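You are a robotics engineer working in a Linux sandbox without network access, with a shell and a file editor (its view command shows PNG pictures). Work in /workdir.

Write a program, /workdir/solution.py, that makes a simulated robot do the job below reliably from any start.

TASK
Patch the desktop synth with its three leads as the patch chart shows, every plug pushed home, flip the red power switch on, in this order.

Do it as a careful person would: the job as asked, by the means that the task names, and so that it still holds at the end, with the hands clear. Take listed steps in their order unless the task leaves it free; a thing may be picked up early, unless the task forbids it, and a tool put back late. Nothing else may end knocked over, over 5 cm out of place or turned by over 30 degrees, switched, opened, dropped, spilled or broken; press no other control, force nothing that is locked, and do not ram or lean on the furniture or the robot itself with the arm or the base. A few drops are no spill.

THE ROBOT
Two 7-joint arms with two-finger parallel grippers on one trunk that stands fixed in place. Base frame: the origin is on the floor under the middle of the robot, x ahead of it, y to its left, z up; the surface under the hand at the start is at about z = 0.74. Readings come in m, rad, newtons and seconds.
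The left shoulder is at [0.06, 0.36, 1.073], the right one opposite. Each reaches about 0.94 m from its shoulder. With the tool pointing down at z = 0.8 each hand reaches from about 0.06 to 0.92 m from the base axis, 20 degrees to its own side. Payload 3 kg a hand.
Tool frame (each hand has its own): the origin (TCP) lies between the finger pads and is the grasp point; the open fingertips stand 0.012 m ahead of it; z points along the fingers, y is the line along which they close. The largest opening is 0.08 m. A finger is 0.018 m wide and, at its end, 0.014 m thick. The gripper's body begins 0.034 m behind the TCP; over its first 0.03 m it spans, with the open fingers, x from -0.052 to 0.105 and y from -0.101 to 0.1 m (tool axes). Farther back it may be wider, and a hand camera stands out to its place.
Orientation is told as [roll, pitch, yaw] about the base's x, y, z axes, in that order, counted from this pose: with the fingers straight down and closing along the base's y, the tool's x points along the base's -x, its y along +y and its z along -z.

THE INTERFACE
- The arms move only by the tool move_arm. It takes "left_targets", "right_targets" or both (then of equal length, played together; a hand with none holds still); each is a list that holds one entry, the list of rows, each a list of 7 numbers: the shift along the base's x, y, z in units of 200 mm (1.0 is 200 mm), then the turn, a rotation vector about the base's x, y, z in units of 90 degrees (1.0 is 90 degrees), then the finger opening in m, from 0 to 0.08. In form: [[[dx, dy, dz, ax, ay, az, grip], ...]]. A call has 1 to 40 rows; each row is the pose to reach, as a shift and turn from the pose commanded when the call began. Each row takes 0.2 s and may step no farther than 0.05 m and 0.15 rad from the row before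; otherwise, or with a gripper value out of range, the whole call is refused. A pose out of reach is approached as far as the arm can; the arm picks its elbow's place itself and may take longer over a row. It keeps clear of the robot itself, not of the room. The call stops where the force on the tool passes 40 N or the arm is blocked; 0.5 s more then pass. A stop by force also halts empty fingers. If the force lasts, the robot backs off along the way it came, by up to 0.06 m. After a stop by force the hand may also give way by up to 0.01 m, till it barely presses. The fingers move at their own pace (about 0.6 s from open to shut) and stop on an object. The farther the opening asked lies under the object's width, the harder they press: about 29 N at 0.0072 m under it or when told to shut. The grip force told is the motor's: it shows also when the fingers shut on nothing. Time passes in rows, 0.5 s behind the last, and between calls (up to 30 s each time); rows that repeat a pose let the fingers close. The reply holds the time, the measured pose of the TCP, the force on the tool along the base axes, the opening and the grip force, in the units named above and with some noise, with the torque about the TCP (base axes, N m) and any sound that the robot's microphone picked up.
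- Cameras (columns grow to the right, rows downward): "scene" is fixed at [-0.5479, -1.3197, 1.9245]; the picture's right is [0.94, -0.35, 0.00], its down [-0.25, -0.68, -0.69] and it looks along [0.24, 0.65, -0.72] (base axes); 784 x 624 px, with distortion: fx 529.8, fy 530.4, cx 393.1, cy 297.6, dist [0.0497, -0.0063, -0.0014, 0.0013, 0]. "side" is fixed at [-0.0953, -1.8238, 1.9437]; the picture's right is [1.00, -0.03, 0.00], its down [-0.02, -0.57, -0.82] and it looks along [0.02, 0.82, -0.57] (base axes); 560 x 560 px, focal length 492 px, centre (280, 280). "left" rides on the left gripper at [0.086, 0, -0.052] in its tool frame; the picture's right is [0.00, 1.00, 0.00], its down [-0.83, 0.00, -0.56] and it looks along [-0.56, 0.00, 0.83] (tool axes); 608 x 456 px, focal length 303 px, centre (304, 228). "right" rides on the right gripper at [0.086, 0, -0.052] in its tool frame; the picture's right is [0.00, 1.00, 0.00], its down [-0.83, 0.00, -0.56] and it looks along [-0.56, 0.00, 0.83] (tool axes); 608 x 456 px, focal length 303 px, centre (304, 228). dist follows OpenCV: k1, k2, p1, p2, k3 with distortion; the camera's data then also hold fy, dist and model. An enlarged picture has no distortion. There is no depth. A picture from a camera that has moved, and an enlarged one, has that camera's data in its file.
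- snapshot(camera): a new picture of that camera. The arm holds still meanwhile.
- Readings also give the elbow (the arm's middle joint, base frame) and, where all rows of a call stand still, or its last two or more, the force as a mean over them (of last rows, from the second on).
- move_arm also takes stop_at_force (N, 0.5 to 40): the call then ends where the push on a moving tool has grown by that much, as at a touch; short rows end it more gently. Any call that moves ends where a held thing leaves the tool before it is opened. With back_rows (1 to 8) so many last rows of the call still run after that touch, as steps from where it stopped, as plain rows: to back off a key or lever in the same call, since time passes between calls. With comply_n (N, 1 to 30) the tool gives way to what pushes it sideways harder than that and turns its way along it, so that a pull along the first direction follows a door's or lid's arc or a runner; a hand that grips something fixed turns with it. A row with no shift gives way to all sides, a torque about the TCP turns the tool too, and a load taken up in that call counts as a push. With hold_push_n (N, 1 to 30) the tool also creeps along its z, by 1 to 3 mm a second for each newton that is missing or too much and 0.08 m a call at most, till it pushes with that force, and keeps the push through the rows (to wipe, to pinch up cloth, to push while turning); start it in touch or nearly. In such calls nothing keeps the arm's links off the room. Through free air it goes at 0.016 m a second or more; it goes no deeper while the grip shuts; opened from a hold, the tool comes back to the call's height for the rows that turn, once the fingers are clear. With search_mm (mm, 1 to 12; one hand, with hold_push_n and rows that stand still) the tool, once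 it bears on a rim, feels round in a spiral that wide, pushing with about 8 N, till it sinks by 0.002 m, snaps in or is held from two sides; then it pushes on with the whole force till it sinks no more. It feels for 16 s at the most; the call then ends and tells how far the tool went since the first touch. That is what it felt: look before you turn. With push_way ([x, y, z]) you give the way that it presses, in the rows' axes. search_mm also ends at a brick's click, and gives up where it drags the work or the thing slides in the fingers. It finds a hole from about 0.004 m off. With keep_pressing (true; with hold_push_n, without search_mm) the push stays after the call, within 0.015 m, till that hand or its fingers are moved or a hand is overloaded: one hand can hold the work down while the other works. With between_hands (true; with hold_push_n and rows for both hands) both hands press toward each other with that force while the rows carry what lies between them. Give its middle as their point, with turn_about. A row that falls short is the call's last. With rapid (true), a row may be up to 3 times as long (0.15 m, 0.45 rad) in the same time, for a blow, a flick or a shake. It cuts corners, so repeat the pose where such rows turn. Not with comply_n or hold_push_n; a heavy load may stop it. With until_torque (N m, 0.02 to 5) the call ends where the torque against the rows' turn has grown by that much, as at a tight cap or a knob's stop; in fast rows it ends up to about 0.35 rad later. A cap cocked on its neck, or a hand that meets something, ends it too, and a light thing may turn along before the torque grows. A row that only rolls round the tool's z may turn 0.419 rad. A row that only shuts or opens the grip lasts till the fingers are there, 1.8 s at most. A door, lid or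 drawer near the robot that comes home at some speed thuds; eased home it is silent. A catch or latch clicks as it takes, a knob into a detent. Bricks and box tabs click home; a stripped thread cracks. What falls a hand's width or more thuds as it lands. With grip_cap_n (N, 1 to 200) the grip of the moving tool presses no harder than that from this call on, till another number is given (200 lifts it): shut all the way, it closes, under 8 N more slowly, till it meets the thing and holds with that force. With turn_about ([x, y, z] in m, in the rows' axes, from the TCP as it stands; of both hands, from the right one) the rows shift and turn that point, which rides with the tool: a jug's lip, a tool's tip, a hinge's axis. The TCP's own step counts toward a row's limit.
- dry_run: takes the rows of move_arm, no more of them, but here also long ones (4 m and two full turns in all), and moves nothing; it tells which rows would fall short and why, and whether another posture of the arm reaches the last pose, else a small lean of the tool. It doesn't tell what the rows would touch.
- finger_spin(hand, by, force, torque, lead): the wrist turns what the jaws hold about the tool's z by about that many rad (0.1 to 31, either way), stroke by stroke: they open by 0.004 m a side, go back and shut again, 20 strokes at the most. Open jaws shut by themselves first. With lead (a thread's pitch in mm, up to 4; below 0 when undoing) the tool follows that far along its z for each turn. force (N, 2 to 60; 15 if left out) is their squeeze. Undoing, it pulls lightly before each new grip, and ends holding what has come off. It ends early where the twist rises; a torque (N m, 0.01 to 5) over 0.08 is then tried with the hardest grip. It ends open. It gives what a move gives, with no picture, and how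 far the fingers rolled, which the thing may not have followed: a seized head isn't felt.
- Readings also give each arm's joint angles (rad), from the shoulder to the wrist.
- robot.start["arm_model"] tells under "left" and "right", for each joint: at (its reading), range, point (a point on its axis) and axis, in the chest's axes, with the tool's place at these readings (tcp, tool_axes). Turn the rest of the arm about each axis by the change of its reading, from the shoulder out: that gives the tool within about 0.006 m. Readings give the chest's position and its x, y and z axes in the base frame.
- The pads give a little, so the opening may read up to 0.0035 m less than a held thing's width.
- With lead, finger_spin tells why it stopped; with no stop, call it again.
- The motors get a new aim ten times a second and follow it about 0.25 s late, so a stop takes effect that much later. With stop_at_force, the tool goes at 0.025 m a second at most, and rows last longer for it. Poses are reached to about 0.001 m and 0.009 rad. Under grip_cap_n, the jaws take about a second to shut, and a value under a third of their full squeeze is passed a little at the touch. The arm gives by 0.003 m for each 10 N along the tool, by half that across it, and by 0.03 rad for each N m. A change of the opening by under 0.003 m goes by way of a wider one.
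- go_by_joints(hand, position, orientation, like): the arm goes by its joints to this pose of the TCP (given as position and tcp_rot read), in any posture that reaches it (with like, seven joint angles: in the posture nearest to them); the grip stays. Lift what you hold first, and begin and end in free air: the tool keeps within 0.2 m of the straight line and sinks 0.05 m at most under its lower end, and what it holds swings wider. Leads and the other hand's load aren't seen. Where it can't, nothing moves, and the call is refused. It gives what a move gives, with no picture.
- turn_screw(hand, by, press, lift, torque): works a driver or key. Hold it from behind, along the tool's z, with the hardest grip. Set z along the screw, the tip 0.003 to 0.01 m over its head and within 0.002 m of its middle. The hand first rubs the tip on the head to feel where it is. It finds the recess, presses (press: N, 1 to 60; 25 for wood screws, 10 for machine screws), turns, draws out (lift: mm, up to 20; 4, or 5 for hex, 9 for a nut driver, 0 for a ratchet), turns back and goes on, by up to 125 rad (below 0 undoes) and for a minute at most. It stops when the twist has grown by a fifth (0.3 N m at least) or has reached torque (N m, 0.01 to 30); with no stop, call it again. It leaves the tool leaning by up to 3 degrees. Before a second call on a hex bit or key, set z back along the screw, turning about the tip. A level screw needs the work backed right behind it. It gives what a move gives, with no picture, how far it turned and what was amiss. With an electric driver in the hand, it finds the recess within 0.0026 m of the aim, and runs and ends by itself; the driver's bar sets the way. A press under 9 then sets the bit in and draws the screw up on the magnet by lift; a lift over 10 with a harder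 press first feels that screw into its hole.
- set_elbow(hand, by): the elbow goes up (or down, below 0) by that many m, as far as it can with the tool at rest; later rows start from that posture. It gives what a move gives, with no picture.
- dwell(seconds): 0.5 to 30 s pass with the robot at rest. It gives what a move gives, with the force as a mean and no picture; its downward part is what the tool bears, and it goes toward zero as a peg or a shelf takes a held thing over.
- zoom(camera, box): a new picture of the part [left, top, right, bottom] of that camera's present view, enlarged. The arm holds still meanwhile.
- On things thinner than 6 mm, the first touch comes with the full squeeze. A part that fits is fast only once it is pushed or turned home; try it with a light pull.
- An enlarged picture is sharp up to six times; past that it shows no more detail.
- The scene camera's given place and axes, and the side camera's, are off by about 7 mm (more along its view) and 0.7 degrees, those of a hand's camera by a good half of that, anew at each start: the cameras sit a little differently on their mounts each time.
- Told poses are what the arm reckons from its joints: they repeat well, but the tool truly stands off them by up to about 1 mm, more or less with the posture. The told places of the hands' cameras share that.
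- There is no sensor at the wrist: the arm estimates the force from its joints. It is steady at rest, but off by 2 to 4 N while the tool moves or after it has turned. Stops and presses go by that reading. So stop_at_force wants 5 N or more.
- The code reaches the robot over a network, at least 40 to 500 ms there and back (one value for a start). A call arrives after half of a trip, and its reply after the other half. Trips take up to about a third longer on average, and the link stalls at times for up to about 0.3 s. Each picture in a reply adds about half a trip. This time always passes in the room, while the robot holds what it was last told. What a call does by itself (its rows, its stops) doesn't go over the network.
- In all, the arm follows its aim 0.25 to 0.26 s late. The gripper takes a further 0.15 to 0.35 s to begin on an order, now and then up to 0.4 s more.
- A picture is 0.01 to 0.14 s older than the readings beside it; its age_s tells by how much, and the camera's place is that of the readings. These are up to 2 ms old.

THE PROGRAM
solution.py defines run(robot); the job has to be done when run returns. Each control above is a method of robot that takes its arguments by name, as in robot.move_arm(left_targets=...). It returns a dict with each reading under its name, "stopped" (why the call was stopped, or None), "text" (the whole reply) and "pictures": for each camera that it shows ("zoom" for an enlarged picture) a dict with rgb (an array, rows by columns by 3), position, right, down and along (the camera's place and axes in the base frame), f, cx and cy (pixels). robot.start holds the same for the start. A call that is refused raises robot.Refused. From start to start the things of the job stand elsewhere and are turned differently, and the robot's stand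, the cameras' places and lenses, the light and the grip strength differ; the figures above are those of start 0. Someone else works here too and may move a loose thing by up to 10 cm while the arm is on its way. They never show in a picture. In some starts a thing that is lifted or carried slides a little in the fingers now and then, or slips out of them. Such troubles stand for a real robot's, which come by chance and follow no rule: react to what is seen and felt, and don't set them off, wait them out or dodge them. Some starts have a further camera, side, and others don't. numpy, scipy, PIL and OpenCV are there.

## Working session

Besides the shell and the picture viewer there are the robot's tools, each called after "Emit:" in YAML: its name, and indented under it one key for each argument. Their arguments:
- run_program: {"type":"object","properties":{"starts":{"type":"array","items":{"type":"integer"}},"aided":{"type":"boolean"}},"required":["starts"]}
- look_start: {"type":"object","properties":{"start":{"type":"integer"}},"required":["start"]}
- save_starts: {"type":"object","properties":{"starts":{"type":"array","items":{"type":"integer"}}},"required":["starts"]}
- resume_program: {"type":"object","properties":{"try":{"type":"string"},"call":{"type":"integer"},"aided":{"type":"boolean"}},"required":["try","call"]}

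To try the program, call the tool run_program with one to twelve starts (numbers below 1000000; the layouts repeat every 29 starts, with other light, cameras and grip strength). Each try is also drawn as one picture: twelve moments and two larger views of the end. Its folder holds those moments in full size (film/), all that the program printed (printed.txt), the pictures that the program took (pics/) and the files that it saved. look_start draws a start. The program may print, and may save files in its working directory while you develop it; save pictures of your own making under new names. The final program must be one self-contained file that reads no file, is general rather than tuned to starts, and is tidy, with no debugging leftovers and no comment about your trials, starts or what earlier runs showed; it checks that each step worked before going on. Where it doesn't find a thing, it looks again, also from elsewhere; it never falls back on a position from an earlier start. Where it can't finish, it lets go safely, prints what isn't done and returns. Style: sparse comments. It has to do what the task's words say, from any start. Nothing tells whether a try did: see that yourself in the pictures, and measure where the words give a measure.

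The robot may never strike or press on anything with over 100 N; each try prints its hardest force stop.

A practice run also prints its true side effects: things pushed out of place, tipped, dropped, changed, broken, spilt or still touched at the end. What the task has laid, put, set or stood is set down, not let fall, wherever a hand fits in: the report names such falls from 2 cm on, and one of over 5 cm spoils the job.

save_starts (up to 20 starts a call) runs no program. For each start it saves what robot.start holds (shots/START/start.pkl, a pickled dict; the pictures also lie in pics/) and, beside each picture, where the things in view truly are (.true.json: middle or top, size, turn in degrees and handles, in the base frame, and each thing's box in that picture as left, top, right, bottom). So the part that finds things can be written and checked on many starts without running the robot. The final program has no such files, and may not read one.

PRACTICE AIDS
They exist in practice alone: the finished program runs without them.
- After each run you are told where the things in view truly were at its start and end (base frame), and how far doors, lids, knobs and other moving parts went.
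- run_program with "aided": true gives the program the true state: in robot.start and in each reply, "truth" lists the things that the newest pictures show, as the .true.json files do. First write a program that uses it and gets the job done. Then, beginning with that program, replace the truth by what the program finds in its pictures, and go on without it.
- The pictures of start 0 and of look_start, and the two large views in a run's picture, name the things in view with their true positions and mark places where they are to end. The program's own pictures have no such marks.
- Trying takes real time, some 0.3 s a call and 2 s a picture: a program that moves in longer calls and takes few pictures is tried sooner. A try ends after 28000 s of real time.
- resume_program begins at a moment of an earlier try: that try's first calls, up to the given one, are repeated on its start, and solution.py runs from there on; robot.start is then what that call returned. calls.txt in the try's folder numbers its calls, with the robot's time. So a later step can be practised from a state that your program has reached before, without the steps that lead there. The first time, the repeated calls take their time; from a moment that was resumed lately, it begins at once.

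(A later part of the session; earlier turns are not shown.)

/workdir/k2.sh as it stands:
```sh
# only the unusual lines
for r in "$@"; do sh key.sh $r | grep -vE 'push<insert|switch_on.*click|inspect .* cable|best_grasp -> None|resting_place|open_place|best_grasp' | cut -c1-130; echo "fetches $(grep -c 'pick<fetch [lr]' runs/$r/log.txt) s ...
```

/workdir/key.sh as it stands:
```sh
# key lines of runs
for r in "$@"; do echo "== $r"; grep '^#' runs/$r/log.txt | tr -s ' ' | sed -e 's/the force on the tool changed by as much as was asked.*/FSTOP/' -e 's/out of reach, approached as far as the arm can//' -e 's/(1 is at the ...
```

Emit:
run_program:
  starts: [321,322,324,325,327,328,330,331,332,333,348,349]

```text
start 321: the program ran to its end; ended at 740 s after 341 calls; force stops 0; side effects: none; picture: runs/023_start321/film.png
truly, at the start (base frame, m): yellow synth lead middle [0.562, -0.313, 0.743]; yellow synth plug middle [0.668, -0.259, 0.747], turned -73.0 degrees; yellow synth plug middle [0.68, -0.299, 0.747], turned -73.0 degrees; green synth lead middle [0.524, -0.218, 0.743]; green synth plug middle [0.526, -0.099, 0.747], turned -11.0 degrees; green synth plug middle [0.567, -0.107, 0.747], turned -11.0 degrees; purple synth lead middle [0.64, 0.256, 0.743]; purple synth plug middle [0.744, 0.197, 0.747], turned -130.0 degrees; purple synth plug middle [0.717, 0.165, 0.747], turned -130.0 degrees; red power switch middle [0.779, -0.183, 0.856], turned to -14.0 degrees (shut -14.0, open 14.0); thumb nut middle [0.656, -0.537, 0.892], turned -90.0 degrees; valve guard middle [0.656, -0.605, 0.859], turned -90.0 degrees; valve middle [0.656, -0.579, 0.828], turned -90.0 degrees; desktop synth tune knob middle [0.804, 0.035,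 0.86], turned to -20.0 degrees (shut -140.0, open 140.0); scrap tray middle [0.67, -0.425, 0.754], turned -88.0 degrees; thumb nut middle [0.656, -0.673, 0.892], turned -90.0 degrees
truly, at the end (base frame, m): yellow synth lead middle [0.633, -0.06, 0.774]; yellow synth plug middle [0.729, -0.133, 0.814], turned -91.0 degrees; yellow synth plug middle [0.729, 0.02, 0.774], turned -90.0 degrees; green synth lead middle [0.62, -0.107, 0.77]; green synth plug middle [0.73, -0.04, 0.774], turned -90.0 degrees; green synth plug middle [0.729, -0.168, 0.814], turned -90.0 degrees; purple synth lead middle [0.62, -0.13, 0.77]; purple synth plug middle [0.729, -0.07, 0.814], turned -90.0 degrees; purple synth plug middle [0.729, -0.199, 0.774], turned -91.0 degrees; red power switch middle [0.78, -0.183, 0.856], turned to 14.0 degrees (shut -14.0, open 14.0); desktop synth cutoff knob middle [0.803, -0.127, 0.86], turned to 75.0 degrees (shut -140.0, open 140.0); desktop synth volume knob middle [0.804, -0.075, 0.86], turned to -60.0 degrees (shut -140.0, open 140.0); thumb nut middle [0.656, -0.537, 0.892], turned -90.0 degrees; desktop synth tune knob middle [0.804, 0.035, 0.86], turned to -20.0 degrees (shut -140.0, open 140.0); desktop synth speed knob middle [0.804, -0.02, 0.86], turned to 40.0 degrees (shut -140.0, open 140.0); desktop synth middle [0.798, -0.075, 0.797], turned -90.0 degrees
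truly, parts that move: red power switch turns from -14 (shut) to 14 (open) degrees: -14 at the start, -14 to 14 on the way, 14 at the end; desktop synth tune knob turns from -140 (shut) to 140 (open) degrees: -20 at the start, -20 to -20 on the way, -20 at the end; desktop synth cutoff knob turns from -140 (shut) to 140 (open) degrees: 75 at the start, 75 to 75 on the way, 75 at the end; desktop synth volume knob turns from -140 (shut) to 140 (open) degrees: -60 at the start, -60 to -60 on the way, -60 at the end; desktop synth speed knob turns from -140 (shut) to 140 (open) degrees: 40 at the start, 40 to 40 on the way, 40 at the end

start 322: the program ran to its end; ended at 849 s after 340 calls; force stops 1, the hardest at 40 N; side effects: none; picture: runs/023_start322/film.png
truly, at the start (base frame, m): yellow synth lead middle [0.614, -0.26, 0.743]; yellow synth plug middle [0.712, -0.202, 0.747], turned -60.0 degrees; yellow synth plug middle [0.733, -0.238, 0.747], turned -60.0 degrees; green synth lead middle [0.608, -0.085, 0.743]; green synth plug middle [0.533, 0.007, 0.747], turned 29.0 degrees; green synth plug middle [0.569, 0.027, 0.747], turned 29.0 degrees; purple synth lead middle [0.791, 0.228, 0.743]; purple synth plug middle [0.883, 0.304, 0.747], turned -60.0 degrees; purple synth plug middle [0.904, 0.268, 0.747], turned -60.0 degrees; red power switch middle [0.762, -0.07, 0.856], turned to -14.0 degrees (shut -14.0, open 14.0); desktop synth tune knob middle [0.802, 0.145, 0.861], turned to -20.0 degrees (shut -140.0, open 140.0); desktop synth speed knob middle [0.798, 0.09, 0.86], turned to 40.0 degrees (shut -140.0, open 140.0); desktop synth volume knob middle [0.794, 0.035, 0.86], turned to -60.0 degrees (shut -140.0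, open 140.0); thumb nut middle [0.656, -0.437, 0.892], turned -90.0 degrees; desktop synth cutoff knob middle [0.791, -0.016, 0.86], turned to 75.0 degrees (shut -140.0, open 140.0); desktop synth middle [0.788, 0.036, 0.797], turned -94.0 degrees
truly, at the end (base frame, m): yellow synth lead middle [0.623, 0.064, 0.781]; yellow synth plug middle [0.717, -0.016, 0.814], turned -94.0 degrees; yellow synth plug middle [0.727, 0.136, 0.774], turned -93.0 degrees; green synth lead middle [0.611, 0.014, 0.768]; green synth plug middle [0.724, 0.076, 0.774], turned -94.0 degrees; green synth plug middle [0.714, -0.051, 0.814], turned -94.0 degrees; purple synth lead middle [0.659, -0.022, 0.792]; purple synth plug middle [0.712, -0.082, 0.774], turned -95.0 degrees; purple synth plug middle [0.722, 0.046, 0.814], turned -94.0 degrees; red power switch middle [0.764, -0.07, 0.856], turned to 14.0 degrees (shut -14.0, open 14.0); thumb nut middle [0.656, -0.437, 0.892], turned -90.0 degrees; desktop synth tune knob middle [0.803, 0.146, 0.86], turned to -20.0 degrees (shut -140.0, open 140.0); valve guard middle [0.656, -0.505, 0.859], turned -90.0 degrees; desktop synth speed knob middle [0.799, 0.091, 0.86], turned to 40.0 degrees (shut -140.0, open 140.0); valve middle [0.656, -0.479, 0.828], turned -90.0 degrees; scrap tray middle [0.67, -0.325, 0.754], turned -88.0 degrees
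truly, parts that move: red power switch turns from -14 (shut) to 14 (open) degrees: -14 at the start, -14 to 14 on the way, 14 at the end; desktop synth tune knob turns from -140 (shut) to 140 (open) degrees: -20 at the start, -20 to -20 on the way, -20 at the end; desktop synth speed knob turns from -140 (shut) to 140 (open) degrees: 40 at the start, 40 to 40 on the way, 40 at the end; desktop synth volume knob turns from -140 (shut) to 140 (open) degrees: -60 at the start, -60 to -60 on the way, -60 at the end; desktop synth cutoff knob turns from -140 (shut) to 140 (open) degrees: 75 at the start, 75 to 75 on the way, 75 at the end

start 324: the program ran to its end; ended at 745 s after 310 calls; force stops 0; side effects: none; picture: runs/023_start324/film.png
truly, at the start (base frame, m): yellow synth lead middle [0.603, -0.209, 0.746]; yellow synth plug middle [0.721, -0.228, 0.747], turned -110.0 degrees; yellow synth plug middle [0.706, -0.268, 0.747], turned -109.0 degrees; green synth lead middle [0.534, -0.169, 0.743]; green synth plug middle [0.472, -0.068, 0.747], turned 21.0 degrees; green synth plug middle [0.511, -0.052, 0.747], turned 22.0 degrees; purple synth lead middle [0.517, 0.232, 0.743]; purple synth plug middle [0.636, 0.233, 0.747], turned -100.0 degrees; purple synth plug middle [0.629, 0.192, 0.747], turned -100.0 degrees; red power switch middle [0.743, -0.123, 0.856], turned to -14.0 degrees (shut -14.0, open 14.0); thumb nut middle [0.606, -0.487, 0.892], turned -90.0 degrees; valve guard middle [0.606, -0.555, 0.859], turned -90.0 degrees; valve middle [0.606, -0.529, 0.828], turned -90.0 degrees; scrap tray middle [0.62, -0.375, 0.754], turned -88.0 degrees; desktop synth cutoff knob middle [0.775, -0.072, 0.86], turned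 to 75.0 degrees (shut -140.0, open 140.0)
truly, at the end (base frame, m): yellow synth lead middle [0.615, 0.019, 0.776]; yellow synth plug middle [0.701, -0.066, 0.814], turned -99.0 degrees; yellow synth plug middle [0.723, 0.085, 0.774], turned -98.0 degrees; green synth lead middle [0.596, -0.022, 0.774]; green synth plug middle [0.715, 0.025, 0.774], turned -98.0 degrees; green synth plug middle [0.696, -0.101, 0.814], turned -99.0 degrees; purple synth lead middle [0.602, -0.05, 0.773]; purple synth plug middle [0.691, -0.131, 0.774], turned -99.0 degrees; purple synth plug middle [0.709, -0.004, 0.814], turned -98.0 degrees; red power switch middle [0.744, -0.123, 0.856], turned to 13.9 degrees (shut -14.0, open 14.0); thumb nut middle [0.606, -0.487, 0.892], turned -90.0 degrees; desktop synth cutoff knob middle [0.775, -0.072, 0.86], turned to 75.0 degrees (shut -140.0, open 140.0); desktop synth tune knob middle [0.8, 0.089, 0.86], turned to -20.0 degrees (shut -140.0, open 140.0); scrap tray middle [0.62, -0.375, 0.754], turned -88.0 degrees; valve guard middle [0.606, -0.555, 0.859], turned -90.0 degrees; desktop synth speed knob middle [0.791, 0.034, 0.86], turned to 40.0 degrees (shut -140.0, open 140.0)
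truly, parts that move: red power switch turns from -14 (shut) to 14 (open) degrees: -14 at the start, -14 to 13.9 on the way, 13.9 at the end; desktop synth cutoff knob turns from -140 (shut) to 140 (open) degrees: 75 at the start, 75 to 75 on the way, 75 at the end; desktop synth tune knob turns from -140 (shut) to 140 (open) degrees: -20 at the start, -20 to -20 on the way, -20 at the end; desktop synth speed knob turns from -140 (shut) to 140 (open) degrees: 40 at the start, 40 to 40 on the way, 40 at the end; desktop synth volume knob turns from -140 (shut) to 140 (open) degrees: -60 at the start, -60 to -60 on the way, -60 at the end

start 325: the program ran to its end; ended at 611 s after 268 calls; force stops 0; side effects: none; picture: runs/023_start325/film.png
truly, at the start (base frame, m): yellow synth lead middle [0.6, -0.224, 0.743]; yellow synth plug middle [0.719, -0.228, 0.747], turned -102.0 degrees; yellow synth plug middle [0.71, -0.269, 0.747], turned -102.0 degrees; green synth lead middle [0.614, -0.098, 0.743]; green synth plug middle [0.585, 0.018, 0.747], turned 4.0 degrees; green synth plug middle [0.627, 0.02, 0.747], turned 4.0 degrees; purple synth lead middle [0.678, 0.249, 0.743]; purple synth plug middle [0.796, 0.262, 0.747], turned -94.0 degrees; purple synth plug middle [0.793, 0.22, 0.747], turned -94.0 degrees; red power switch middle [0.732, -0.111, 0.856], turned to -14.0 degrees (shut -14.0, open 14.0); thumb nut middle [0.656, -0.487, 0.892], turned -90.0 degrees; desktop synth tune knob middle [0.814, 0.092, 0.86], turned to -20.0 degrees (shut -140.0, open 140.0); desktop synth speed knob middle [0.8, 0.039, 0.86], turned to 40.0 degrees (shut -140.0, open 140.0); valve guard middle [0.656, -0.555, 0.859], turned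 -90.0 degrees; desktop synth volume knob middle [0.785, -0.014, 0.86], turned to -60.0 degrees (shut -140.0, open 140.0); valve middle [0.656, -0.529, 0.828], turned -90.0 degrees
truly, at the end (base frame, m): yellow synth lead middle [0.623, 0.045, 0.776]; yellow synth plug middle [0.698, -0.05, 0.814], turned -106.0 degrees; yellow synth plug middle [0.739, 0.097, 0.774], turned -105.0 degrees; green synth lead middle [0.598, 0.009, 0.776]; green synth plug middle [0.722, 0.04, 0.774], turned -105.0 degrees; green synth plug middle [0.688, -0.083, 0.814], turned -106.0 degrees; purple synth lead middle [0.602, -0.021, 0.774]; purple synth plug middle [0.681, -0.113, 0.774], turned -106.0 degrees; purple synth plug middle [0.715, 0.011, 0.814], turned -105.0 degrees; red power switch middle [0.734, -0.112, 0.856], turned to 14.0 degrees (shut -14.0, open 14.0); thumb nut middle [0.656, -0.487, 0.892], turned -90.0 degrees; desktop synth cutoff knob middle [0.771, -0.064, 0.86], turned to 75.0 degrees (shut -140.0, open 140.0); desktop synth tune knob middle [0.814, 0.092, 0.86], turned to -20.0 degrees (shut -140.0, open 140.0); desktop synth speed knob middle [0.8, 0.039, 0.86], turned to 40.0 degrees (shut -140.0, open 140.0); desktop synth volume knob middle [0.785, -0.014, 0.86], turned to -60.0 degrees (shut -140.0, open 140.0); scrap tray middle [0.67, -0.375, 0.754], turned -88.0 degrees
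truly, parts that move: red power switch turns from -14 (shut) to 14 (open) degrees: -14 at the start, -14 to 14 on the way, 14 at the end; desktop synth tune knob turns from -140 (shut) to 140 (open) degrees: -20 at the start, -20 to -20 on the way, -20 at the end; desktop synth speed knob turns from -140 (shut) to 140 (open) degrees: 40 at the start, 40 to 40 on the way, 40 at the end; desktop synth volume knob turns from -140 (shut) to 140 (open) degrees: -60 at the start, -60 to -60 on the way, -60 at the end; desktop synth cutoff knob turns from -140 (shut) to 140 (open) degrees: 75 at the start, 75 to 75 on the way, 75 at the end

start 327: the program ran to its end; ended at 775 s after 321 calls; force stops 0; side effects: none; picture: runs/023_start327/film.png
truly, at the start (base frame, m): yellow synth lead middle [0.69, -0.257, 0.743]; yellow synth plug middle [0.785, -0.205, 0.747], turned -55.0 degrees; yellow synth plug middle [0.809, -0.239, 0.747], turned -55.0 degrees; green synth lead middle [0.557, -0.062, 0.743]; green synth plug middle [0.557, 0.057, 0.747], turned -10.0 degrees; green synth plug middle [0.598, 0.049, 0.747], turned -10.0 degrees; purple synth lead middle [0.656, 0.243, 0.743]; purple synth plug middle [0.775, 0.253, 0.747], turned -96.0 degrees; purple synth plug middle [0.771, 0.211, 0.747], turned -96.0 degrees; red power switch middle [0.765, -0.096, 0.856], turned to -14.0 degrees (shut -14.0, open 14.0); desktop synth tune knob middle [0.774, 0.124, 0.86], turned to -20.0 degrees (shut -140.0, open 140.0); thumb nut middle [0.656, -0.437, 0.892], turned -90.0 degrees; desktop synth speed knob middle [0.778, 0.069, 0.86], turned to 40.0 degrees (shut -140.0, open 140.0); desktop synth volume knob middle [0.782, 0.014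, 0.86], turned to -60.0 degrees (shut -140.0, open 140.0); desktop synth cutoff knob middle [0.785, -0.038, 0.86], turned to 75.0 degrees (shut -140.0, open 140.0)
truly, at the end (base frame, m): yellow synth lead middle [0.612, 0.013, 0.786]; yellow synth plug middle [0.712, -0.049, 0.814], turned -86.0 degrees; yellow synth plug middle [0.701, 0.103, 0.774], turned -85.0 degrees; green synth lead middle [0.599, -0.028, 0.775]; green synth plug middle [0.705, 0.043, 0.774], turned -86.0 degrees; green synth plug middle [0.715, -0.084, 0.814], turned -86.0 degrees; purple synth lead middle [0.612, -0.054, 0.774]; purple synth plug middle [0.717, -0.115, 0.774], turned -87.0 degrees; purple synth plug middle [0.708, 0.013, 0.814], turned -85.0 degrees; red power switch middle [0.766, -0.096, 0.856], turned to 13.8 degrees (shut -14.0, open 14.0); thumb nut middle [0.656, -0.437, 0.892], turned -90.0 degrees; desktop synth tune knob middle [0.774, 0.124, 0.86], turned to -20.0 degrees (shut -140.0, open 140.0); valve guard middle [0.656, -0.505, 0.859], turned -90.0 degrees; desktop synth speed knob middle [0.778, 0.069, 0.86], turned to 40.0 degrees (shut -140.0, open 140.0); valve middle [0.656, -0.479, 0.828], turned -90.0 degrees; scrap tray middle [0.671, -0.325, 0.754], turned -88.0 degrees
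truly, parts that move: red power switch turns from -14 (shut) to 14 (open) degrees: -14 at the start, -14 to 14 on the way, 13.8 at the end; desktop synth tune knob turns from -140 (shut) to 140 (open) degrees: -20 at the start, -20 to -20 on the way, -20 at the end; desktop synth speed knob turns from -140 (shut) to 140 (open) degrees: 40 at the start, 40 to 40 on the way, 40 at the end; desktop synth volume knob turns from -140 (shut) to 140 (open) degrees: -60 at the start, -60 to -60 on the way, -60 at the end; desktop synth cutoff knob turns from -140 (shut) to 140 (open) degrees: 75 at the start, 75 to 75 on the way, 75 at the end

start 328: the program ran to its end; ended at 852 s after 358 calls; force stops 1, the hardest at 40 N; side effects: none; picture: runs/023_start328/film.png
truly, at the start (base frame, m): yellow synth lead middle [0.654, -0.315, 0.743]; yellow synth plug middle [0.742, -0.272, 0.747], turned -49.0 degrees; yellow synth plug middle [0.77, -0.303, 0.747], turned -49.0 degrees; green synth lead middle [0.66, -0.159, 0.743]; green synth plug middle [0.588, -0.064, 0.747], turned 27.0 degrees; green synth plug middle [0.625, -0.045, 0.747], turned 27.0 degrees; purple synth lead middle [0.617, 0.219, 0.743]; purple synth plug middle [0.73, 0.255, 0.747], turned -83.0 degrees; purple synth plug middle [0.735, 0.213, 0.747], turned -83.0 degrees; red power switch middle [0.724, -0.122, 0.857], turned to -14.0 degrees (shut -14.0, open 14.0); thumb nut middle [0.606, -0.487, 0.892], turned -90.0 degrees; desktop synth tune knob middle [0.784, 0.089, 0.86], turned to -20.0 degrees (shut -140.0, open 140.0); desktop synth speed knob middle [0.775, 0.035, 0.86], turned to 40.0 degrees (shut -140.0, open 140.0); desktop synth volume knob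 middle [0.766, -0.02, 0.86], turned to -60.0 degrees (shut -140.0, open 140.0); valve guard middle [0.606, -0.555, 0.859], turned -90.0 degrees; desktop synth cutoff knob middle [0.758, -0.071, 0.86], turned to 75.0 degrees (shut -140.0, open 140.0)
truly, at the end (base frame, m): yellow synth lead middle [0.603, 0.028, 0.796]; yellow synth plug middle [0.684, -0.064, 0.814], turned -101.0 degrees; yellow synth plug middle [0.71, 0.086, 0.774], turned -99.0 degrees; green synth lead middle [0.58, -0.028, 0.779]; green synth plug middle [0.7, 0.027, 0.774], turned -100.0 degrees; green synth plug middle [0.678, -0.099, 0.814], turned -100.0 degrees; purple synth lead middle [0.584, -0.045, 0.777]; purple synth plug middle [0.672, -0.129, 0.774], turned -101.0 degrees; purple synth plug middle [0.695, -0.003, 0.814], turned -99.0 degrees; red power switch middle [0.726, -0.122, 0.856], turned to 14.0 degrees (shut -14.0, open 14.0); thumb nut middle [0.606, -0.487, 0.892], turned -90.0 degrees; desktop synth cutoff knob middle [0.758, -0.071, 0.86], turned to 75.0 degrees (shut -140.0, open 140.0); desktop synth tune knob middle [0.786, 0.088, 0.86], turned to -20.0 degrees (shut -140.0, open 140.0); scrap tray middle [0.621, -0.379, 0.754], turned -91.0 degrees; desktop synth volume knob middle [0.767, -0.02, 0.86], turned to -60.0 degrees (shut -140.0, open 140.0); desktop synth speed knob middle [0.777, 0.034, 0.86], turned to 40.0 degrees (shut -140.0, open 140.0)
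truly, parts that move: red power switch turns from -14 (shut) to 14 (open) degrees: -14 at the start, -14 to 14 on the way, 14 at the end; desktop synth tune knob turns from -140 (shut) to 140 (open) degrees: -20 at the start, -20 to -20 on the way, -20 at the end; desktop synth speed knob turns from -140 (shut) to 140 (open) degrees: 40 at the start, 40 to 40 on the way, 40 at the end; desktop synth volume knob turns from -140 (shut) to 140 (open) degrees: -60 at the start, -60 to -60 on the way, -60 at the end; desktop synth cutoff knob turns from -140 (shut) to 140 (open) degrees: 75 at the start, 75 to 75 on the way, 75 at the end

start 330: the program ran to its end; ended at 709 s after 325 calls; force stops 1, the hardest at 40 N; side effects: none; picture: runs/023_start330/film.png
truly, at the start (base frame, m): yellow synth lead middle [0.567, -0.228, 0.743]; yellow synth plug middle [0.686, -0.227, 0.747], turned -99.0 degrees; yellow synth plug middle [0.679, -0.268, 0.747], turned -99.0 degrees; green synth lead middle [0.477, -0.017, 0.743]; green synth plug middle [0.526, 0.092, 0.747], turned -35.0 degrees; green synth plug middle [0.56, 0.068, 0.747], turned -35.0 degrees; purple synth lead middle [0.52, 0.211, 0.743]; purple synth plug middle [0.633, 0.25, 0.747], turned -81.0 degrees; purple synth plug middle [0.639, 0.209, 0.747], turned -81.0 degrees; red power switch middle [0.696, -0.123, 0.856], turned to -14.0 degrees (shut -14.0, open 14.0); desktop synth tune knob middle [0.738, 0.092, 0.86], turned to -20.0 degrees (shut -140.0, open 140.0); thumb nut middle [0.606, -0.487, 0.892], turned -90.0 degrees; desktop synth speed knob middle [0.734, 0.037, 0.86], turned to 40.0 degrees (shut -140.0, open 140.0); desktop synth cutoff knob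 middle [0.725, -0.069, 0.86], turned to 75.0 degrees (shut -140.0, open 140.0); desktop synth volume knob middle [0.729, -0.018, 0.86], turned to -60.0 degrees (shut -140.0, open 140.0); valve guard middle [0.606, -0.555, 0.859], turned -90.0 degrees
truly, at the end (base frame, m): yellow synth lead middle [0.559, 0.01, 0.776]; yellow synth plug middle [0.651, -0.069, 0.814], turned -95.0 degrees; yellow synth plug middle [0.663, 0.083, 0.774], turned -94.0 degrees; green synth lead middle [0.543, -0.031, 0.774]; green synth plug middle [0.658, 0.023, 0.774], turned -94.0 degrees; green synth plug middle [0.648, -0.104, 0.814], turned -95.0 degrees; purple synth lead middle [0.552, -0.059, 0.773]; purple synth plug middle [0.645, -0.135, 0.774], turned -95.0 degrees; purple synth plug middle [0.656, -0.007, 0.814], turned -94.0 degrees; red power switch middle [0.697, -0.123, 0.856], turned to 13.9 degrees (shut -14.0, open 14.0); thumb nut middle [0.606, -0.487, 0.892], turned -90.0 degrees; desktop synth cutoff knob middle [0.725, -0.069, 0.86], turned to 75.0 degrees (shut -140.0, open 140.0); desktop synth tune knob middle [0.738, 0.092, 0.86], turned to -20.0 degrees (shut -140.0, open 140.0); desktop synth speed knob middle [0.734, 0.037, 0.86], turned to 40.0 degrees (shut -140.0, open 140.0); desktop synth volume knob middle [0.729, -0.018, 0.86], turned to -60.0 degrees (shut -140.0, open 140.0); scrap tray middle [0.62, -0.375, 0.754], turned -88.0 degrees
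truly, parts that move: red power switch turns from -14 (shut) to 14 (open) degrees: -14 at the start, -14 to 14 on the way, 13.9 at the end; desktop synth tune knob turns from -140 (shut) to 140 (open) degrees: -20 at the start, -20 to -20 on the way, -20 at the end; desktop synth speed knob turns from -140 (shut) to 140 (open) degrees: 40 at the start, 40 to 40 on the way, 40 at the end; desktop synth cutoff knob turns from -140 (shut) to 140 (open) degrees: 75 at the start, 75 to 75 on the way, 75 at the end; desktop synth volume knob turns from -140 (shut) to 140 (open) degrees: -60 at the start, -60 to -60 on the way, -60 at the end

start 331: the program ran to its end; ended at 840 s after 330 calls; force stops 0; side effects: none; picture: runs/023_start331/film.png
truly, at the start (base frame, m): yellow synth lead middle [0.608, -0.234, 0.743]; yellow synth plug middle [0.721, -0.196, 0.747], turned -82.0 degrees; yellow synth plug middle [0.727, -0.237, 0.747], turned -82.0 degrees; green synth lead middle [0.63, 0.003, 0.743]; green synth plug middle [0.607, 0.119, 0.747], turned 1.0 degrees; green synth plug middle [0.649, 0.12, 0.747], turned 1.0 degrees; purple synth lead middle [0.759, 0.303, 0.743]; purple synth plug middle [0.877, 0.291, 0.747], turned -106.0 degrees; purple synth plug middle [0.866, 0.251, 0.747], turned -106.0 degrees; red power switch middle [0.809, -0.06, 0.856], turned to -14.0 degrees (shut -14.0, open 14.0); thumb nut middle [0.656, -0.437, 0.892], turned -90.0 degrees; valve guard middle [0.656, -0.505, 0.859], turned -90.0 degrees; valve middle [0.656, -0.479, 0.828], turned -90.0 degrees; thumb nut middle [0.656, -0.573, 0.892], turned -90.0 degrees; milky valve middle [0.656, -0.531, 0.828], turned -90.0 degrees; scrap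 tray middle [0.67, -0.325, 0.754], turned -88.0 degrees
truly, at the end (base frame, m): yellow synth lead middle [0.672, 0.073, 0.776]; yellow synth plug middle [0.764, -0.006, 0.814], turned -95.0 degrees; yellow synth plug middle [0.777, 0.146, 0.774], turned -94.0 degrees; green synth lead middle [0.657, 0.032, 0.775]; green synth plug middle [0.772, 0.086, 0.774], turned -95.0 degrees; green synth plug middle [0.761, -0.041, 0.814], turned -95.0 degrees; purple synth lead middle [0.666, 0.005, 0.774]; purple synth plug middle [0.758, -0.072, 0.774], turned -96.0 degrees; purple synth plug middle [0.77, 0.056, 0.814], turned -95.0 degrees; red power switch middle [0.81, -0.061, 0.856], turned to 13.9 degrees (shut -14.0, open 14.0); thumb nut middle [0.656, -0.437, 0.892], turned -90.0 degrees; valve guard middle [0.656, -0.505, 0.859], turned -90.0 degrees; desktop synth tune knob middle [0.853, 0.155, 0.86], turned to -20.0 degrees (shut -140.0, open 140.0); valve middle [0.656, -0.479, 0.828], turned -90.0 degrees; scrap tray middle [0.67, -0.325, 0.754], turned -88.0 degrees; desktop synth speed knob middle [0.848, 0.1, 0.86], turned to 40.0 degrees (shut -140.0, open 140.0)
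truly, parts that move: red power switch turns from -14 (shut) to 14 (open) degrees: -14 at the start, -14 to 14 on the way, 13.9 at the end; desktop synth tune knob turns from -140 (shut) to 140 (open) degrees: -20 at the start, -20 to -20 on the way, -20 at the end; desktop synth speed knob turns from -140 (shut) to 140 (open) degrees: 40 at the start, 40 to 40 on the way, 40 at the end; desktop synth volume knob turns from -140 (shut) to 140 (open) degrees: -60 at the start, -60 to -60 on the way, -60 at the end; desktop synth cutoff knob turns from -140 (shut) to 140 (open) degrees: 75 at the start, 75 to 75 on the way, 75 at the end; preamp gain knob turns from -140 (shut) to 140 (open) degrees: -140 at the start, -140 to -140 on the way, -140 at the end

start 332: the program ran to its end; ended at 657 s after 284 calls; force stops 0; side effects: none; picture: runs/023_start332/film.png
truly, at the start (base frame, m): yellow synth lead middle [0.596, -0.098, 0.743]; yellow synth plug middle [0.715, -0.098, 0.747], turned -100.0 degrees; yellow synth plug middle [0.707, -0.14, 0.747], turned -100.0 degrees; green synth lead middle [0.665, 0.068, 0.743]; green synth plug middle [0.617, 0.177, 0.747], turned 14.0 degrees; green synth plug middle [0.657, 0.187, 0.747], turned 14.0 degrees; purple synth lead middle [0.586, 0.315, 0.743]; purple synth plug middle [0.693, 0.366, 0.747], turned -75.0 degrees; purple synth plug middle [0.705, 0.326, 0.747], turned -74.0 degrees; red power switch middle [0.746, -0.021, 0.856], turned to -14.0 degrees (shut -14.0, open 14.0); thumb nut middle [0.606, -0.387, 0.892], turned -90.0 degrees; desktop synth cutoff knob middle [0.772, 0.035, 0.86], turned to 75.0 degrees (shut -140.0, open 140.0); desktop synth volume knob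 middle [0.772, 0.087, 0.86], turned to -60.0 degrees (shut -140.0, open 140.0); scrap tray middle [0.62, -0.275, 0.754], turned -88.0 degrees; valve guard middle [0.606, -0.455, 0.859], turned -90.0 degrees; valve middle [0.606, -0.429, 0.828], turned -90.0 degrees
truly, at the end (base frame, m): yellow synth lead middle [0.603, 0.102, 0.775]; yellow synth plug middle [0.697, 0.03, 0.814], turned -91.0 degrees; yellow synth plug middle [0.7, 0.183, 0.774], turned -90.0 degrees; green synth lead middle [0.587, 0.061, 0.775]; green synth plug middle [0.698, 0.123, 0.774], turned -91.0 degrees; green synth plug middle [0.697, -0.005, 0.814], turned -91.0 degrees; purple synth lead middle [0.598, 0.033, 0.773]; purple synth plug middle [0.696, -0.036, 0.774], turned -91.0 degrees; purple synth plug middle [0.698, 0.093, 0.814], turned -90.0 degrees; red power switch middle [0.747, -0.021, 0.856], turned to 14.0 degrees (shut -14.0, open 14.0); thumb nut middle [0.606, -0.387, 0.892], turned -90.0 degrees; valve guard middle [0.606, -0.455, 0.859], turned -90.0 degrees; valve middle [0.606, -0.429, 0.828], turned -90.0 degrees; desktop synth tune knob middle [0.774, 0.197, 0.86], turned to -20.0 degrees (shut -140.0, open 140.0); desktop synth speed knob middle [0.773, 0.142, 0.86], turned to 40.0 degrees (shut -140.0, open 140.0); thumb nut middle [0.606, -0.523, 0.892], turned -90.0 degrees
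truly, parts that move: red power switch turns from -14 (shut) to 14 (open) degrees: -14 at the start, -14 to 14 on the way, 14 at the end; desktop synth cutoff knob turns from -140 (shut) to 140 (open) degrees: 75 at the start, 75 to 75 on the way, 75 at the end; desktop synth volume knob turns from -140 (shut) to 140 (open) degrees: -60 at the start, -60 to -60 on the way, -60 at the end; desktop synth tune knob turns from -140 (shut) to 140 (open) degrees: -20 at the start, -20 to -20 on the way, -20 at the end; desktop synth speed knob turns from -140 (shut) to 140 (open) degrees: 40 at the start, 40 to 40 on the way, 40 at the end; preamp gain knob turns from -140 (shut) to 140 (open) degrees: -140 at the start, -140 to -140 on the way, -140 at the end

start 333: the program ran to its end; ended at 601 s after 282 calls; force stops 0; side effects: none; picture: runs/023_start333/film.png
truly, at the start (base frame, m): yellow synth lead middle [0.556, -0.191, 0.743]; yellow synth plug middle [0.674, -0.206, 0.747], turned -108.0 degrees; yellow synth plug middle [0.661, -0.246, 0.747], turned -108.0 degrees; green synth lead middle [0.615, -0.138, 0.747]; green synth plug middle [0.584, -0.029, 0.747], turned 15.0 degrees; green synth plug middle [0.624, -0.019, 0.747], turned 15.0 degrees; purple synth lead middle [0.505, 0.145, 0.743]; purple synth plug middle [0.621, 0.174, 0.747], turned -86.0 degrees; purple synth plug middle [0.624, 0.132, 0.747], turned -86.0 degrees; red power switch middle [0.753, -0.112, 0.856], turned to -14.0 degrees (shut -14.0, open 14.0); desktop synth tune knob middle [0.793, 0.104, 0.86], turned to -20.0 degrees (shut -140.0, open 140.0); thumb nut middle [0.606, -0.487, 0.892], turned -90.0 degrees; desktop synth speed knob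 middle [0.789, 0.049, 0.86], turned to 40.0 degrees (shut -140.0, open 140.0); desktop synth volume knob middle [0.785, -0.006, 0.86], turned to -60.0 degrees (shut -140.0, open 140.0); valve guard middle [0.606, -0.555, 0.859], turned -90.0 degrees; desktop synth cutoff knob middle [0.782, -0.058, 0.86], turned to 75.0 degrees (shut -140.0, open 140.0)
truly, at the end (base frame, m): yellow synth lead middle [0.616, 0.019, 0.776]; yellow synth plug middle [0.708, -0.059, 0.814], turned -94.0 degrees; yellow synth plug middle [0.718, 0.094, 0.774], turned -93.0 degrees; green synth lead middle [0.603, -0.016, 0.768]; green synth plug middle [0.714, 0.034, 0.774], turned -93.0 degrees; green synth plug middle [0.706, -0.094, 0.814], turned -94.0 degrees; purple synth lead middle [0.61, -0.048, 0.774]; purple synth plug middle [0.703, -0.124, 0.774], turned -95.0 degrees; purple synth plug middle [0.712, 0.004, 0.814], turned -93.0 degrees; red power switch middle [0.755, -0.112, 0.856], turned to 14.0 degrees (shut -14.0, open 14.0); thumb nut middle [0.606, -0.487, 0.892], turned -90.0 degrees; desktop synth tune knob middle [0.793, 0.104, 0.86], turned to -20.0 degrees (shut -140.0, open 140.0); desktop synth cutoff knob middle [0.782, -0.058, 0.86], turned to 75.0 degrees (shut -140.0, open 140.0); desktop synth speed knob middle [0.789, 0.049, 0.86], turned to 40.0 degrees (shut -140.0, open 140.0); scrap tray middle [0.62, -0.375, 0.754], turned -88.0 degrees; valve guard middle [0.606, -0.555, 0.859], turned -90.0 degrees
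truly, parts that move: red power switch turns from -14 (shut) to 14 (open) degrees: -14 at the start, -14 to 14 on the way, 14 at the end; desktop synth tune knob turns from -140 (shut) to 140 (open) degrees: -20 at the start, -20 to -20 on the way, -20 at the end; desktop synth speed knob turns from -140 (shut) to 140 (open) degrees: 40 at the start, 40 to 40 on the way, 40 at the end; desktop synth volume knob turns from -140 (shut) to 140 (open) degrees: -60 at the start, -60 to -60 on the way, -60 at the end; desktop synth cutoff knob turns from -140 (shut) to 140 (open) degrees: 75 at the start, 75 to 75 on the way, 75 at the end

start 348: the program ran to its end; ended at 599 s after 278 calls; force stops 0; side effects: none; picture: runs/023_start348/film.png
truly, at the start (base frame, m): yellow synth lead middle [0.572, -0.215, 0.743]; yellow synth plug middle [0.688, -0.187, 0.747], turned -87.0 degrees; yellow synth plug middle [0.69, -0.229, 0.747], turned -87.0 degrees; green synth lead middle [0.546, -0.068, 0.743]; green synth plug middle [0.557, 0.05, 0.747], turned -16.0 degrees; green synth plug middle [0.598, 0.039, 0.747], turned -16.0 degrees; purple synth lead middle [0.606, 0.281, 0.743]; purple synth plug middle [0.721, 0.312, 0.747], turned -85.0 degrees; purple synth plug middle [0.725, 0.27, 0.747], turned -85.0 degrees; red power switch middle [0.72, -0.063, 0.856], turned to -14.0 degrees (shut -14.0, open 14.0); thumb nut middle [0.656, -0.437, 0.892], turned -90.0 degrees; desktop synth cutoff knob middle [0.746, -0.008, 0.86], turned to 75.0 degrees (shut -140.0, open 140.0); desktop synth volume knob middle [0.747, 0.044, 0.86], turned to -60.0 degrees (shut -140.0, open 140.0); desktop synth tune knob middle [0.749, 0.154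, 0.86], turned to -20.0 degrees (shut -140.0, open 140.0); valve guard middle [0.656, -0.505, 0.859], turned -90.0 degrees; desktop synth speed knob middle [0.748, 0.099, 0.86], turned to 40.0 degrees (shut -140.0, open 140.0)
truly, at the end (base frame, m): yellow synth lead middle [0.576, 0.06, 0.775]; yellow synth plug middle [0.672, -0.013, 0.814], turned -91.0 degrees; yellow synth plug middle [0.675, 0.14, 0.774], turned -90.0 degrees; green synth lead middle [0.562, 0.018, 0.775]; green synth plug middle [0.674, 0.08, 0.774], turned -91.0 degrees; green synth plug middle [0.671, -0.048, 0.814], turned -91.0 degrees; purple synth lead middle [0.572, -0.009, 0.773]; purple synth plug middle [0.671, -0.078, 0.774], turned -92.0 degrees; purple synth plug middle [0.672, 0.05, 0.814], turned -90.0 degrees; red power switch middle [0.722, -0.064, 0.856], turned to 13.9 degrees (shut -14.0, open 14.0); thumb nut middle [0.656, -0.437, 0.892], turned -90.0 degrees; desktop synth tune knob middle [0.749, 0.154, 0.86], turned to -20.0 degrees (shut -140.0, open 140.0); desktop synth speed knob middle [0.748, 0.099, 0.86], turned to 40.0 degrees (shut -140.0, open 140.0); desktop synth volume knob middle [0.747, 0.044, 0.86], turned to -60.0 degrees (shut -140.0, open 140.0); valve guard middle [0.656, -0.505, 0.859], turned -90.0 degrees; valve middle [0.656, -0.479, 0.828], turned -90.0 degrees
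truly, parts that move: red power switch turns from -14 (shut) to 14 (open) degrees: -14 at the start, -14 to 14 on the way, 13.9 at the end; desktop synth cutoff knob turns from -140 (shut) to 140 (open) degrees: 75 at the start, 75 to 75 on the way, 75 at the end; desktop synth volume knob turns from -140 (shut) to 140 (open) degrees: -60 at the start, -60 to -60 on the way, -60 at the end; desktop synth tune knob turns from -140 (shut) to 140 (open) degrees: -20 at the start, -20 to -20 on the way, -20 at the end; desktop synth speed knob turns from -140 (shut) to 140 (open) degrees: 40 at the start, 40 to 40 on the way, 40 at the end

start 349: the program ran to its end; ended at 666 s after 302 calls; force stops 0; side effects: none; picture: runs/023_start349/film.png
truly, at the start (base frame, m): yellow synth lead middle [0.549, -0.27, 0.743]; yellow synth plug middle [0.627, -0.18, 0.747], turned -51.0 degrees; yellow synth plug middle [0.653, -0.213, 0.747], turned -51.0 degrees; green synth lead middle [0.581, -0.162, 0.743]; green synth plug middle [0.59, -0.054, 0.747], turned 0.0 degrees; green synth plug middle [0.633, -0.054, 0.747], turned 0.0 degrees; purple synth lead middle [0.519, 0.26, 0.743]; purple synth plug middle [0.626, 0.208, 0.747], turned -127.0 degrees; purple synth plug middle [0.601, 0.174, 0.747], turned -127.0 degrees; red power switch middle [0.785, -0.148, 0.856], turned to -14.0 degrees (shut -14.0, open 14.0); thumb nut middle [0.606, -0.487, 0.892], turned -90.0 degrees; valve guard middle [0.606, -0.555, 0.859], turned -90.0 degrees; valve middle [0.606, -0.529, 0.828], turned -90.0 degrees; desktop synth tune knob middle [0.807, 0.071, 0.86], turned to -20.0 degrees (shut -140.0, open 140.0); thumb nut middle [0.606, -0.623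, 0.892], turned -90.0 degrees
truly, at the end (base frame, m): yellow synth lead middle [0.633, -0.025, 0.777]; yellow synth plug middle [0.735, -0.098, 0.814], turned -90.0 degrees; yellow synth plug middle [0.732, 0.054, 0.774], turned -88.0 degrees; green synth lead middle [0.624, -0.065, 0.777]; green synth plug middle [0.734, -0.006, 0.774], turned -89.0 degrees; green synth plug middle [0.736, -0.133, 0.814], turned -89.0 degrees; purple synth lead middle [0.636, -0.097, 0.774]; purple synth plug middle [0.736, -0.164, 0.774], turned -90.0 degrees; purple synth plug middle [0.734, -0.036, 0.814], turned -88.0 degrees; red power switch middle [0.787, -0.148, 0.856], turned to 13.7 degrees (shut -14.0, open 14.0); thumb nut middle [0.606, -0.487, 0.892], turned -90.0 degrees; desktop synth cutoff knob middle [0.809, -0.091, 0.86], turned to 75.0 degrees (shut -140.0, open 140.0); desktop synth tune knob middle [0.807, 0.071, 0.86], turned to -20.0 degrees (shut -140.0, open 140.0); scrap tray middle [0.62, -0.375, 0.754], turned -88.0 degrees; desktop synth volume knob middle [0.809, -0.039, 0.86], turned to -60.0 degrees (shut -140.0, open 140.0); valve guard middle [0.606, -0.555, 0.859], turned -90.0 degrees
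truly, parts that move: red power switch turns from -14 (shut) to 14 (open) degrees: -14 at the start, -14 to 14 on the way, 13.7 at the end; desktop synth tune knob turns from -140 (shut) to 140 (open) degrees: -20 at the start, -20 to -20 on the way, -20 at the end; desktop synth cutoff knob turns from -140 (shut) to 140 (open) degrees: 75 at the start, 75 to 75 on the way, 75 at the end; desktop synth volume knob turns from -140 (shut) to 140 (open) degrees: -60 at the start, -60 to -60 on the way, -60 at the end; desktop synth speed knob turns from -140 (shut) to 140 (open) degrees: 40 at the start, 40 to 40 on the way, 40 at the end; preamp gain knob turns from -140 (shut) to 140 (open) degrees: -140 at the start, -140 to -140 on the way, -140 at the end
```

```bash
cd /workdir; cat runs/023_*/printed.txt | head; sh k2.sh $(ls runs | grep ^023_)
```

```text
== 023_start321
115 put_down<fetch !! ["stopped in row 8 (left hand): FSTOP
128 straddle<pick !! ["stopped in row 8 (right hand): FSTOP
132 SETBACK the hand met something straddle<pick
141 straddle<pick !! ["stopped in row 9 (left hand): FSTOP
145 SETBACK the hand met something straddle<pick
325 out  -0.0018 -0.0013 -0.0016 0.0002 0.0001 0.0007
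fetches 4 snaps 6
== 023_start322
116 t293 pinch -> R[23, 150, 2]180/-0
128 free<patch !! ['stopped in row 30 (right hand): the force on the tool passed its limit at 40 N (the readings are from after th
184 t489 stray_lead green -> purple ['P[-203, -125, 6]170/0'] cable20
324 out  -0.0019 0.0004 -0.0012 0.0043 0.0050 -0.0001 -0.0014 0.0003 -0.0004 0.0005 -0.0008 -0.0002
fetches 4 snaps 6
== 023_start324
170 t426 way_out -> [0. 0. 0.] [-0. 0. -0.]
294 out  -0.0016 -0.0000 -0.0005 0.0029 0.0045 -0.0002 -0.0021 -0.0012 -0.0004 -0.0001 0.0009 -0.0003
fetches 2 snaps 6
== 023_start325
252 out  -0.0014 -0.0010 -0.0014 0.0010 -0.0002 -0.0000
fetches 0 snaps 6
== 023_start327
77 put_down<fetch !! ["stopped in row 7 (right hand): FSTOP
91 pick<fetch !! ['stopped in row 1 (right hand): the held thing left the tool; the commanded pose is now the measured one']
304 out  -0.0019 -0.0017 -0.0014 0.0036 -0.0003 -0.0002 -0.0021 -0.0021 -0.0005 -0.0003 -0.0004 -0.0002
fetches 5 snaps 6
== 023_start328
24 t43 pinch -> R[5, -140, 2]180/-0
51 t117 pinch -> R[2, -140, 2]-180/-0
62 free<patch !! ['stopped in row 13 (left hand): the force on the tool passed its limit at 40 N (the readings are from after the 
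167 out  -0.0019 0.0023 -0.0018 0.0023
224 t555 way_out -> [0. 0. 0.] [-0. 0. -0.]
229 straddle<pick !! ["stopped in row 11 (left hand): FSTOP
342 out  -0.0020 -0.0016 -0.0004 0.0001 0.0001 -0.0000
fetches 0 snaps 6
== 023_start330
162 t379 way_out -> [0. 0. 0.] [-0. 0. -0.]
167 straddle<pick !! ["stopped in row 11 (left hand): FSTOP
171 bring<patch !! ["stopped in row 2 (left hand): FSTOP
173 bring<patch !! ['stopped in row 3 (left hand): the force on the tool passed its limit at 40 N (the readings are from after the
179 SETBACK the green lead isn't in the fingers check_hold<bring
186 t422 way_out -> [0. 0. 0.] [-0. 0. -0.]
191 straddle<pick !! ["stopped in row 11 (left hand): FSTOP
308 out  -0.0010 -0.0008 -0.0009 0.0037 -0.0003 -0.0005 -0.0016 -0.0015 -0.0004 -0.0000 -0.0004 -0.0003
fetches 2 snaps 6
== 023_start331
313 out  -0.0019 -0.0008 -0.0014 0.0028 -0.0004 0.0001 -0.0011 -0.0001 -0.0007 -0.0002 -0.0006 0.0001
fetches 4 snaps 6
== 023_start332
268 out  -0.0002 -0.0017 -0.0006 -0.0002 -0.0000 -0.0001
fetches 2 snaps 6
== 023_start333
145 t324 way_out -> [0. 0. 0.] [-0. 0. -0.]
267 out  -0.0019 -0.0016 -0.0015 0.0001 0.0037 -0.0002 -0.0011 -0.0018 -0.0004 -0.0001 0.0001 -0.0003
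fetches 0 snaps 6
== 023_start348
262 out  -0.0010 -0.0015 -0.0006 0.0036 0.0037 -0.0003 -0.0011 -0.0018 -0.0004 -0.0002 0.0004 -0.0003
fetches 0 snaps 6
== 023_start349
149 out  -0.0012 -0.0004 0.0080 -0.0021 -0.0014 0.0079
156 push<press_home !! ["stopped in row 2 (right hand): FSTOP
285 out  -0.0013 -0.0003 -0.0007 0.0033 -0.0003 -0.0004 -0.0021 -0.0014 inf -0.0002 -0.0003 -0.0003
fetches 0 snaps 6
```

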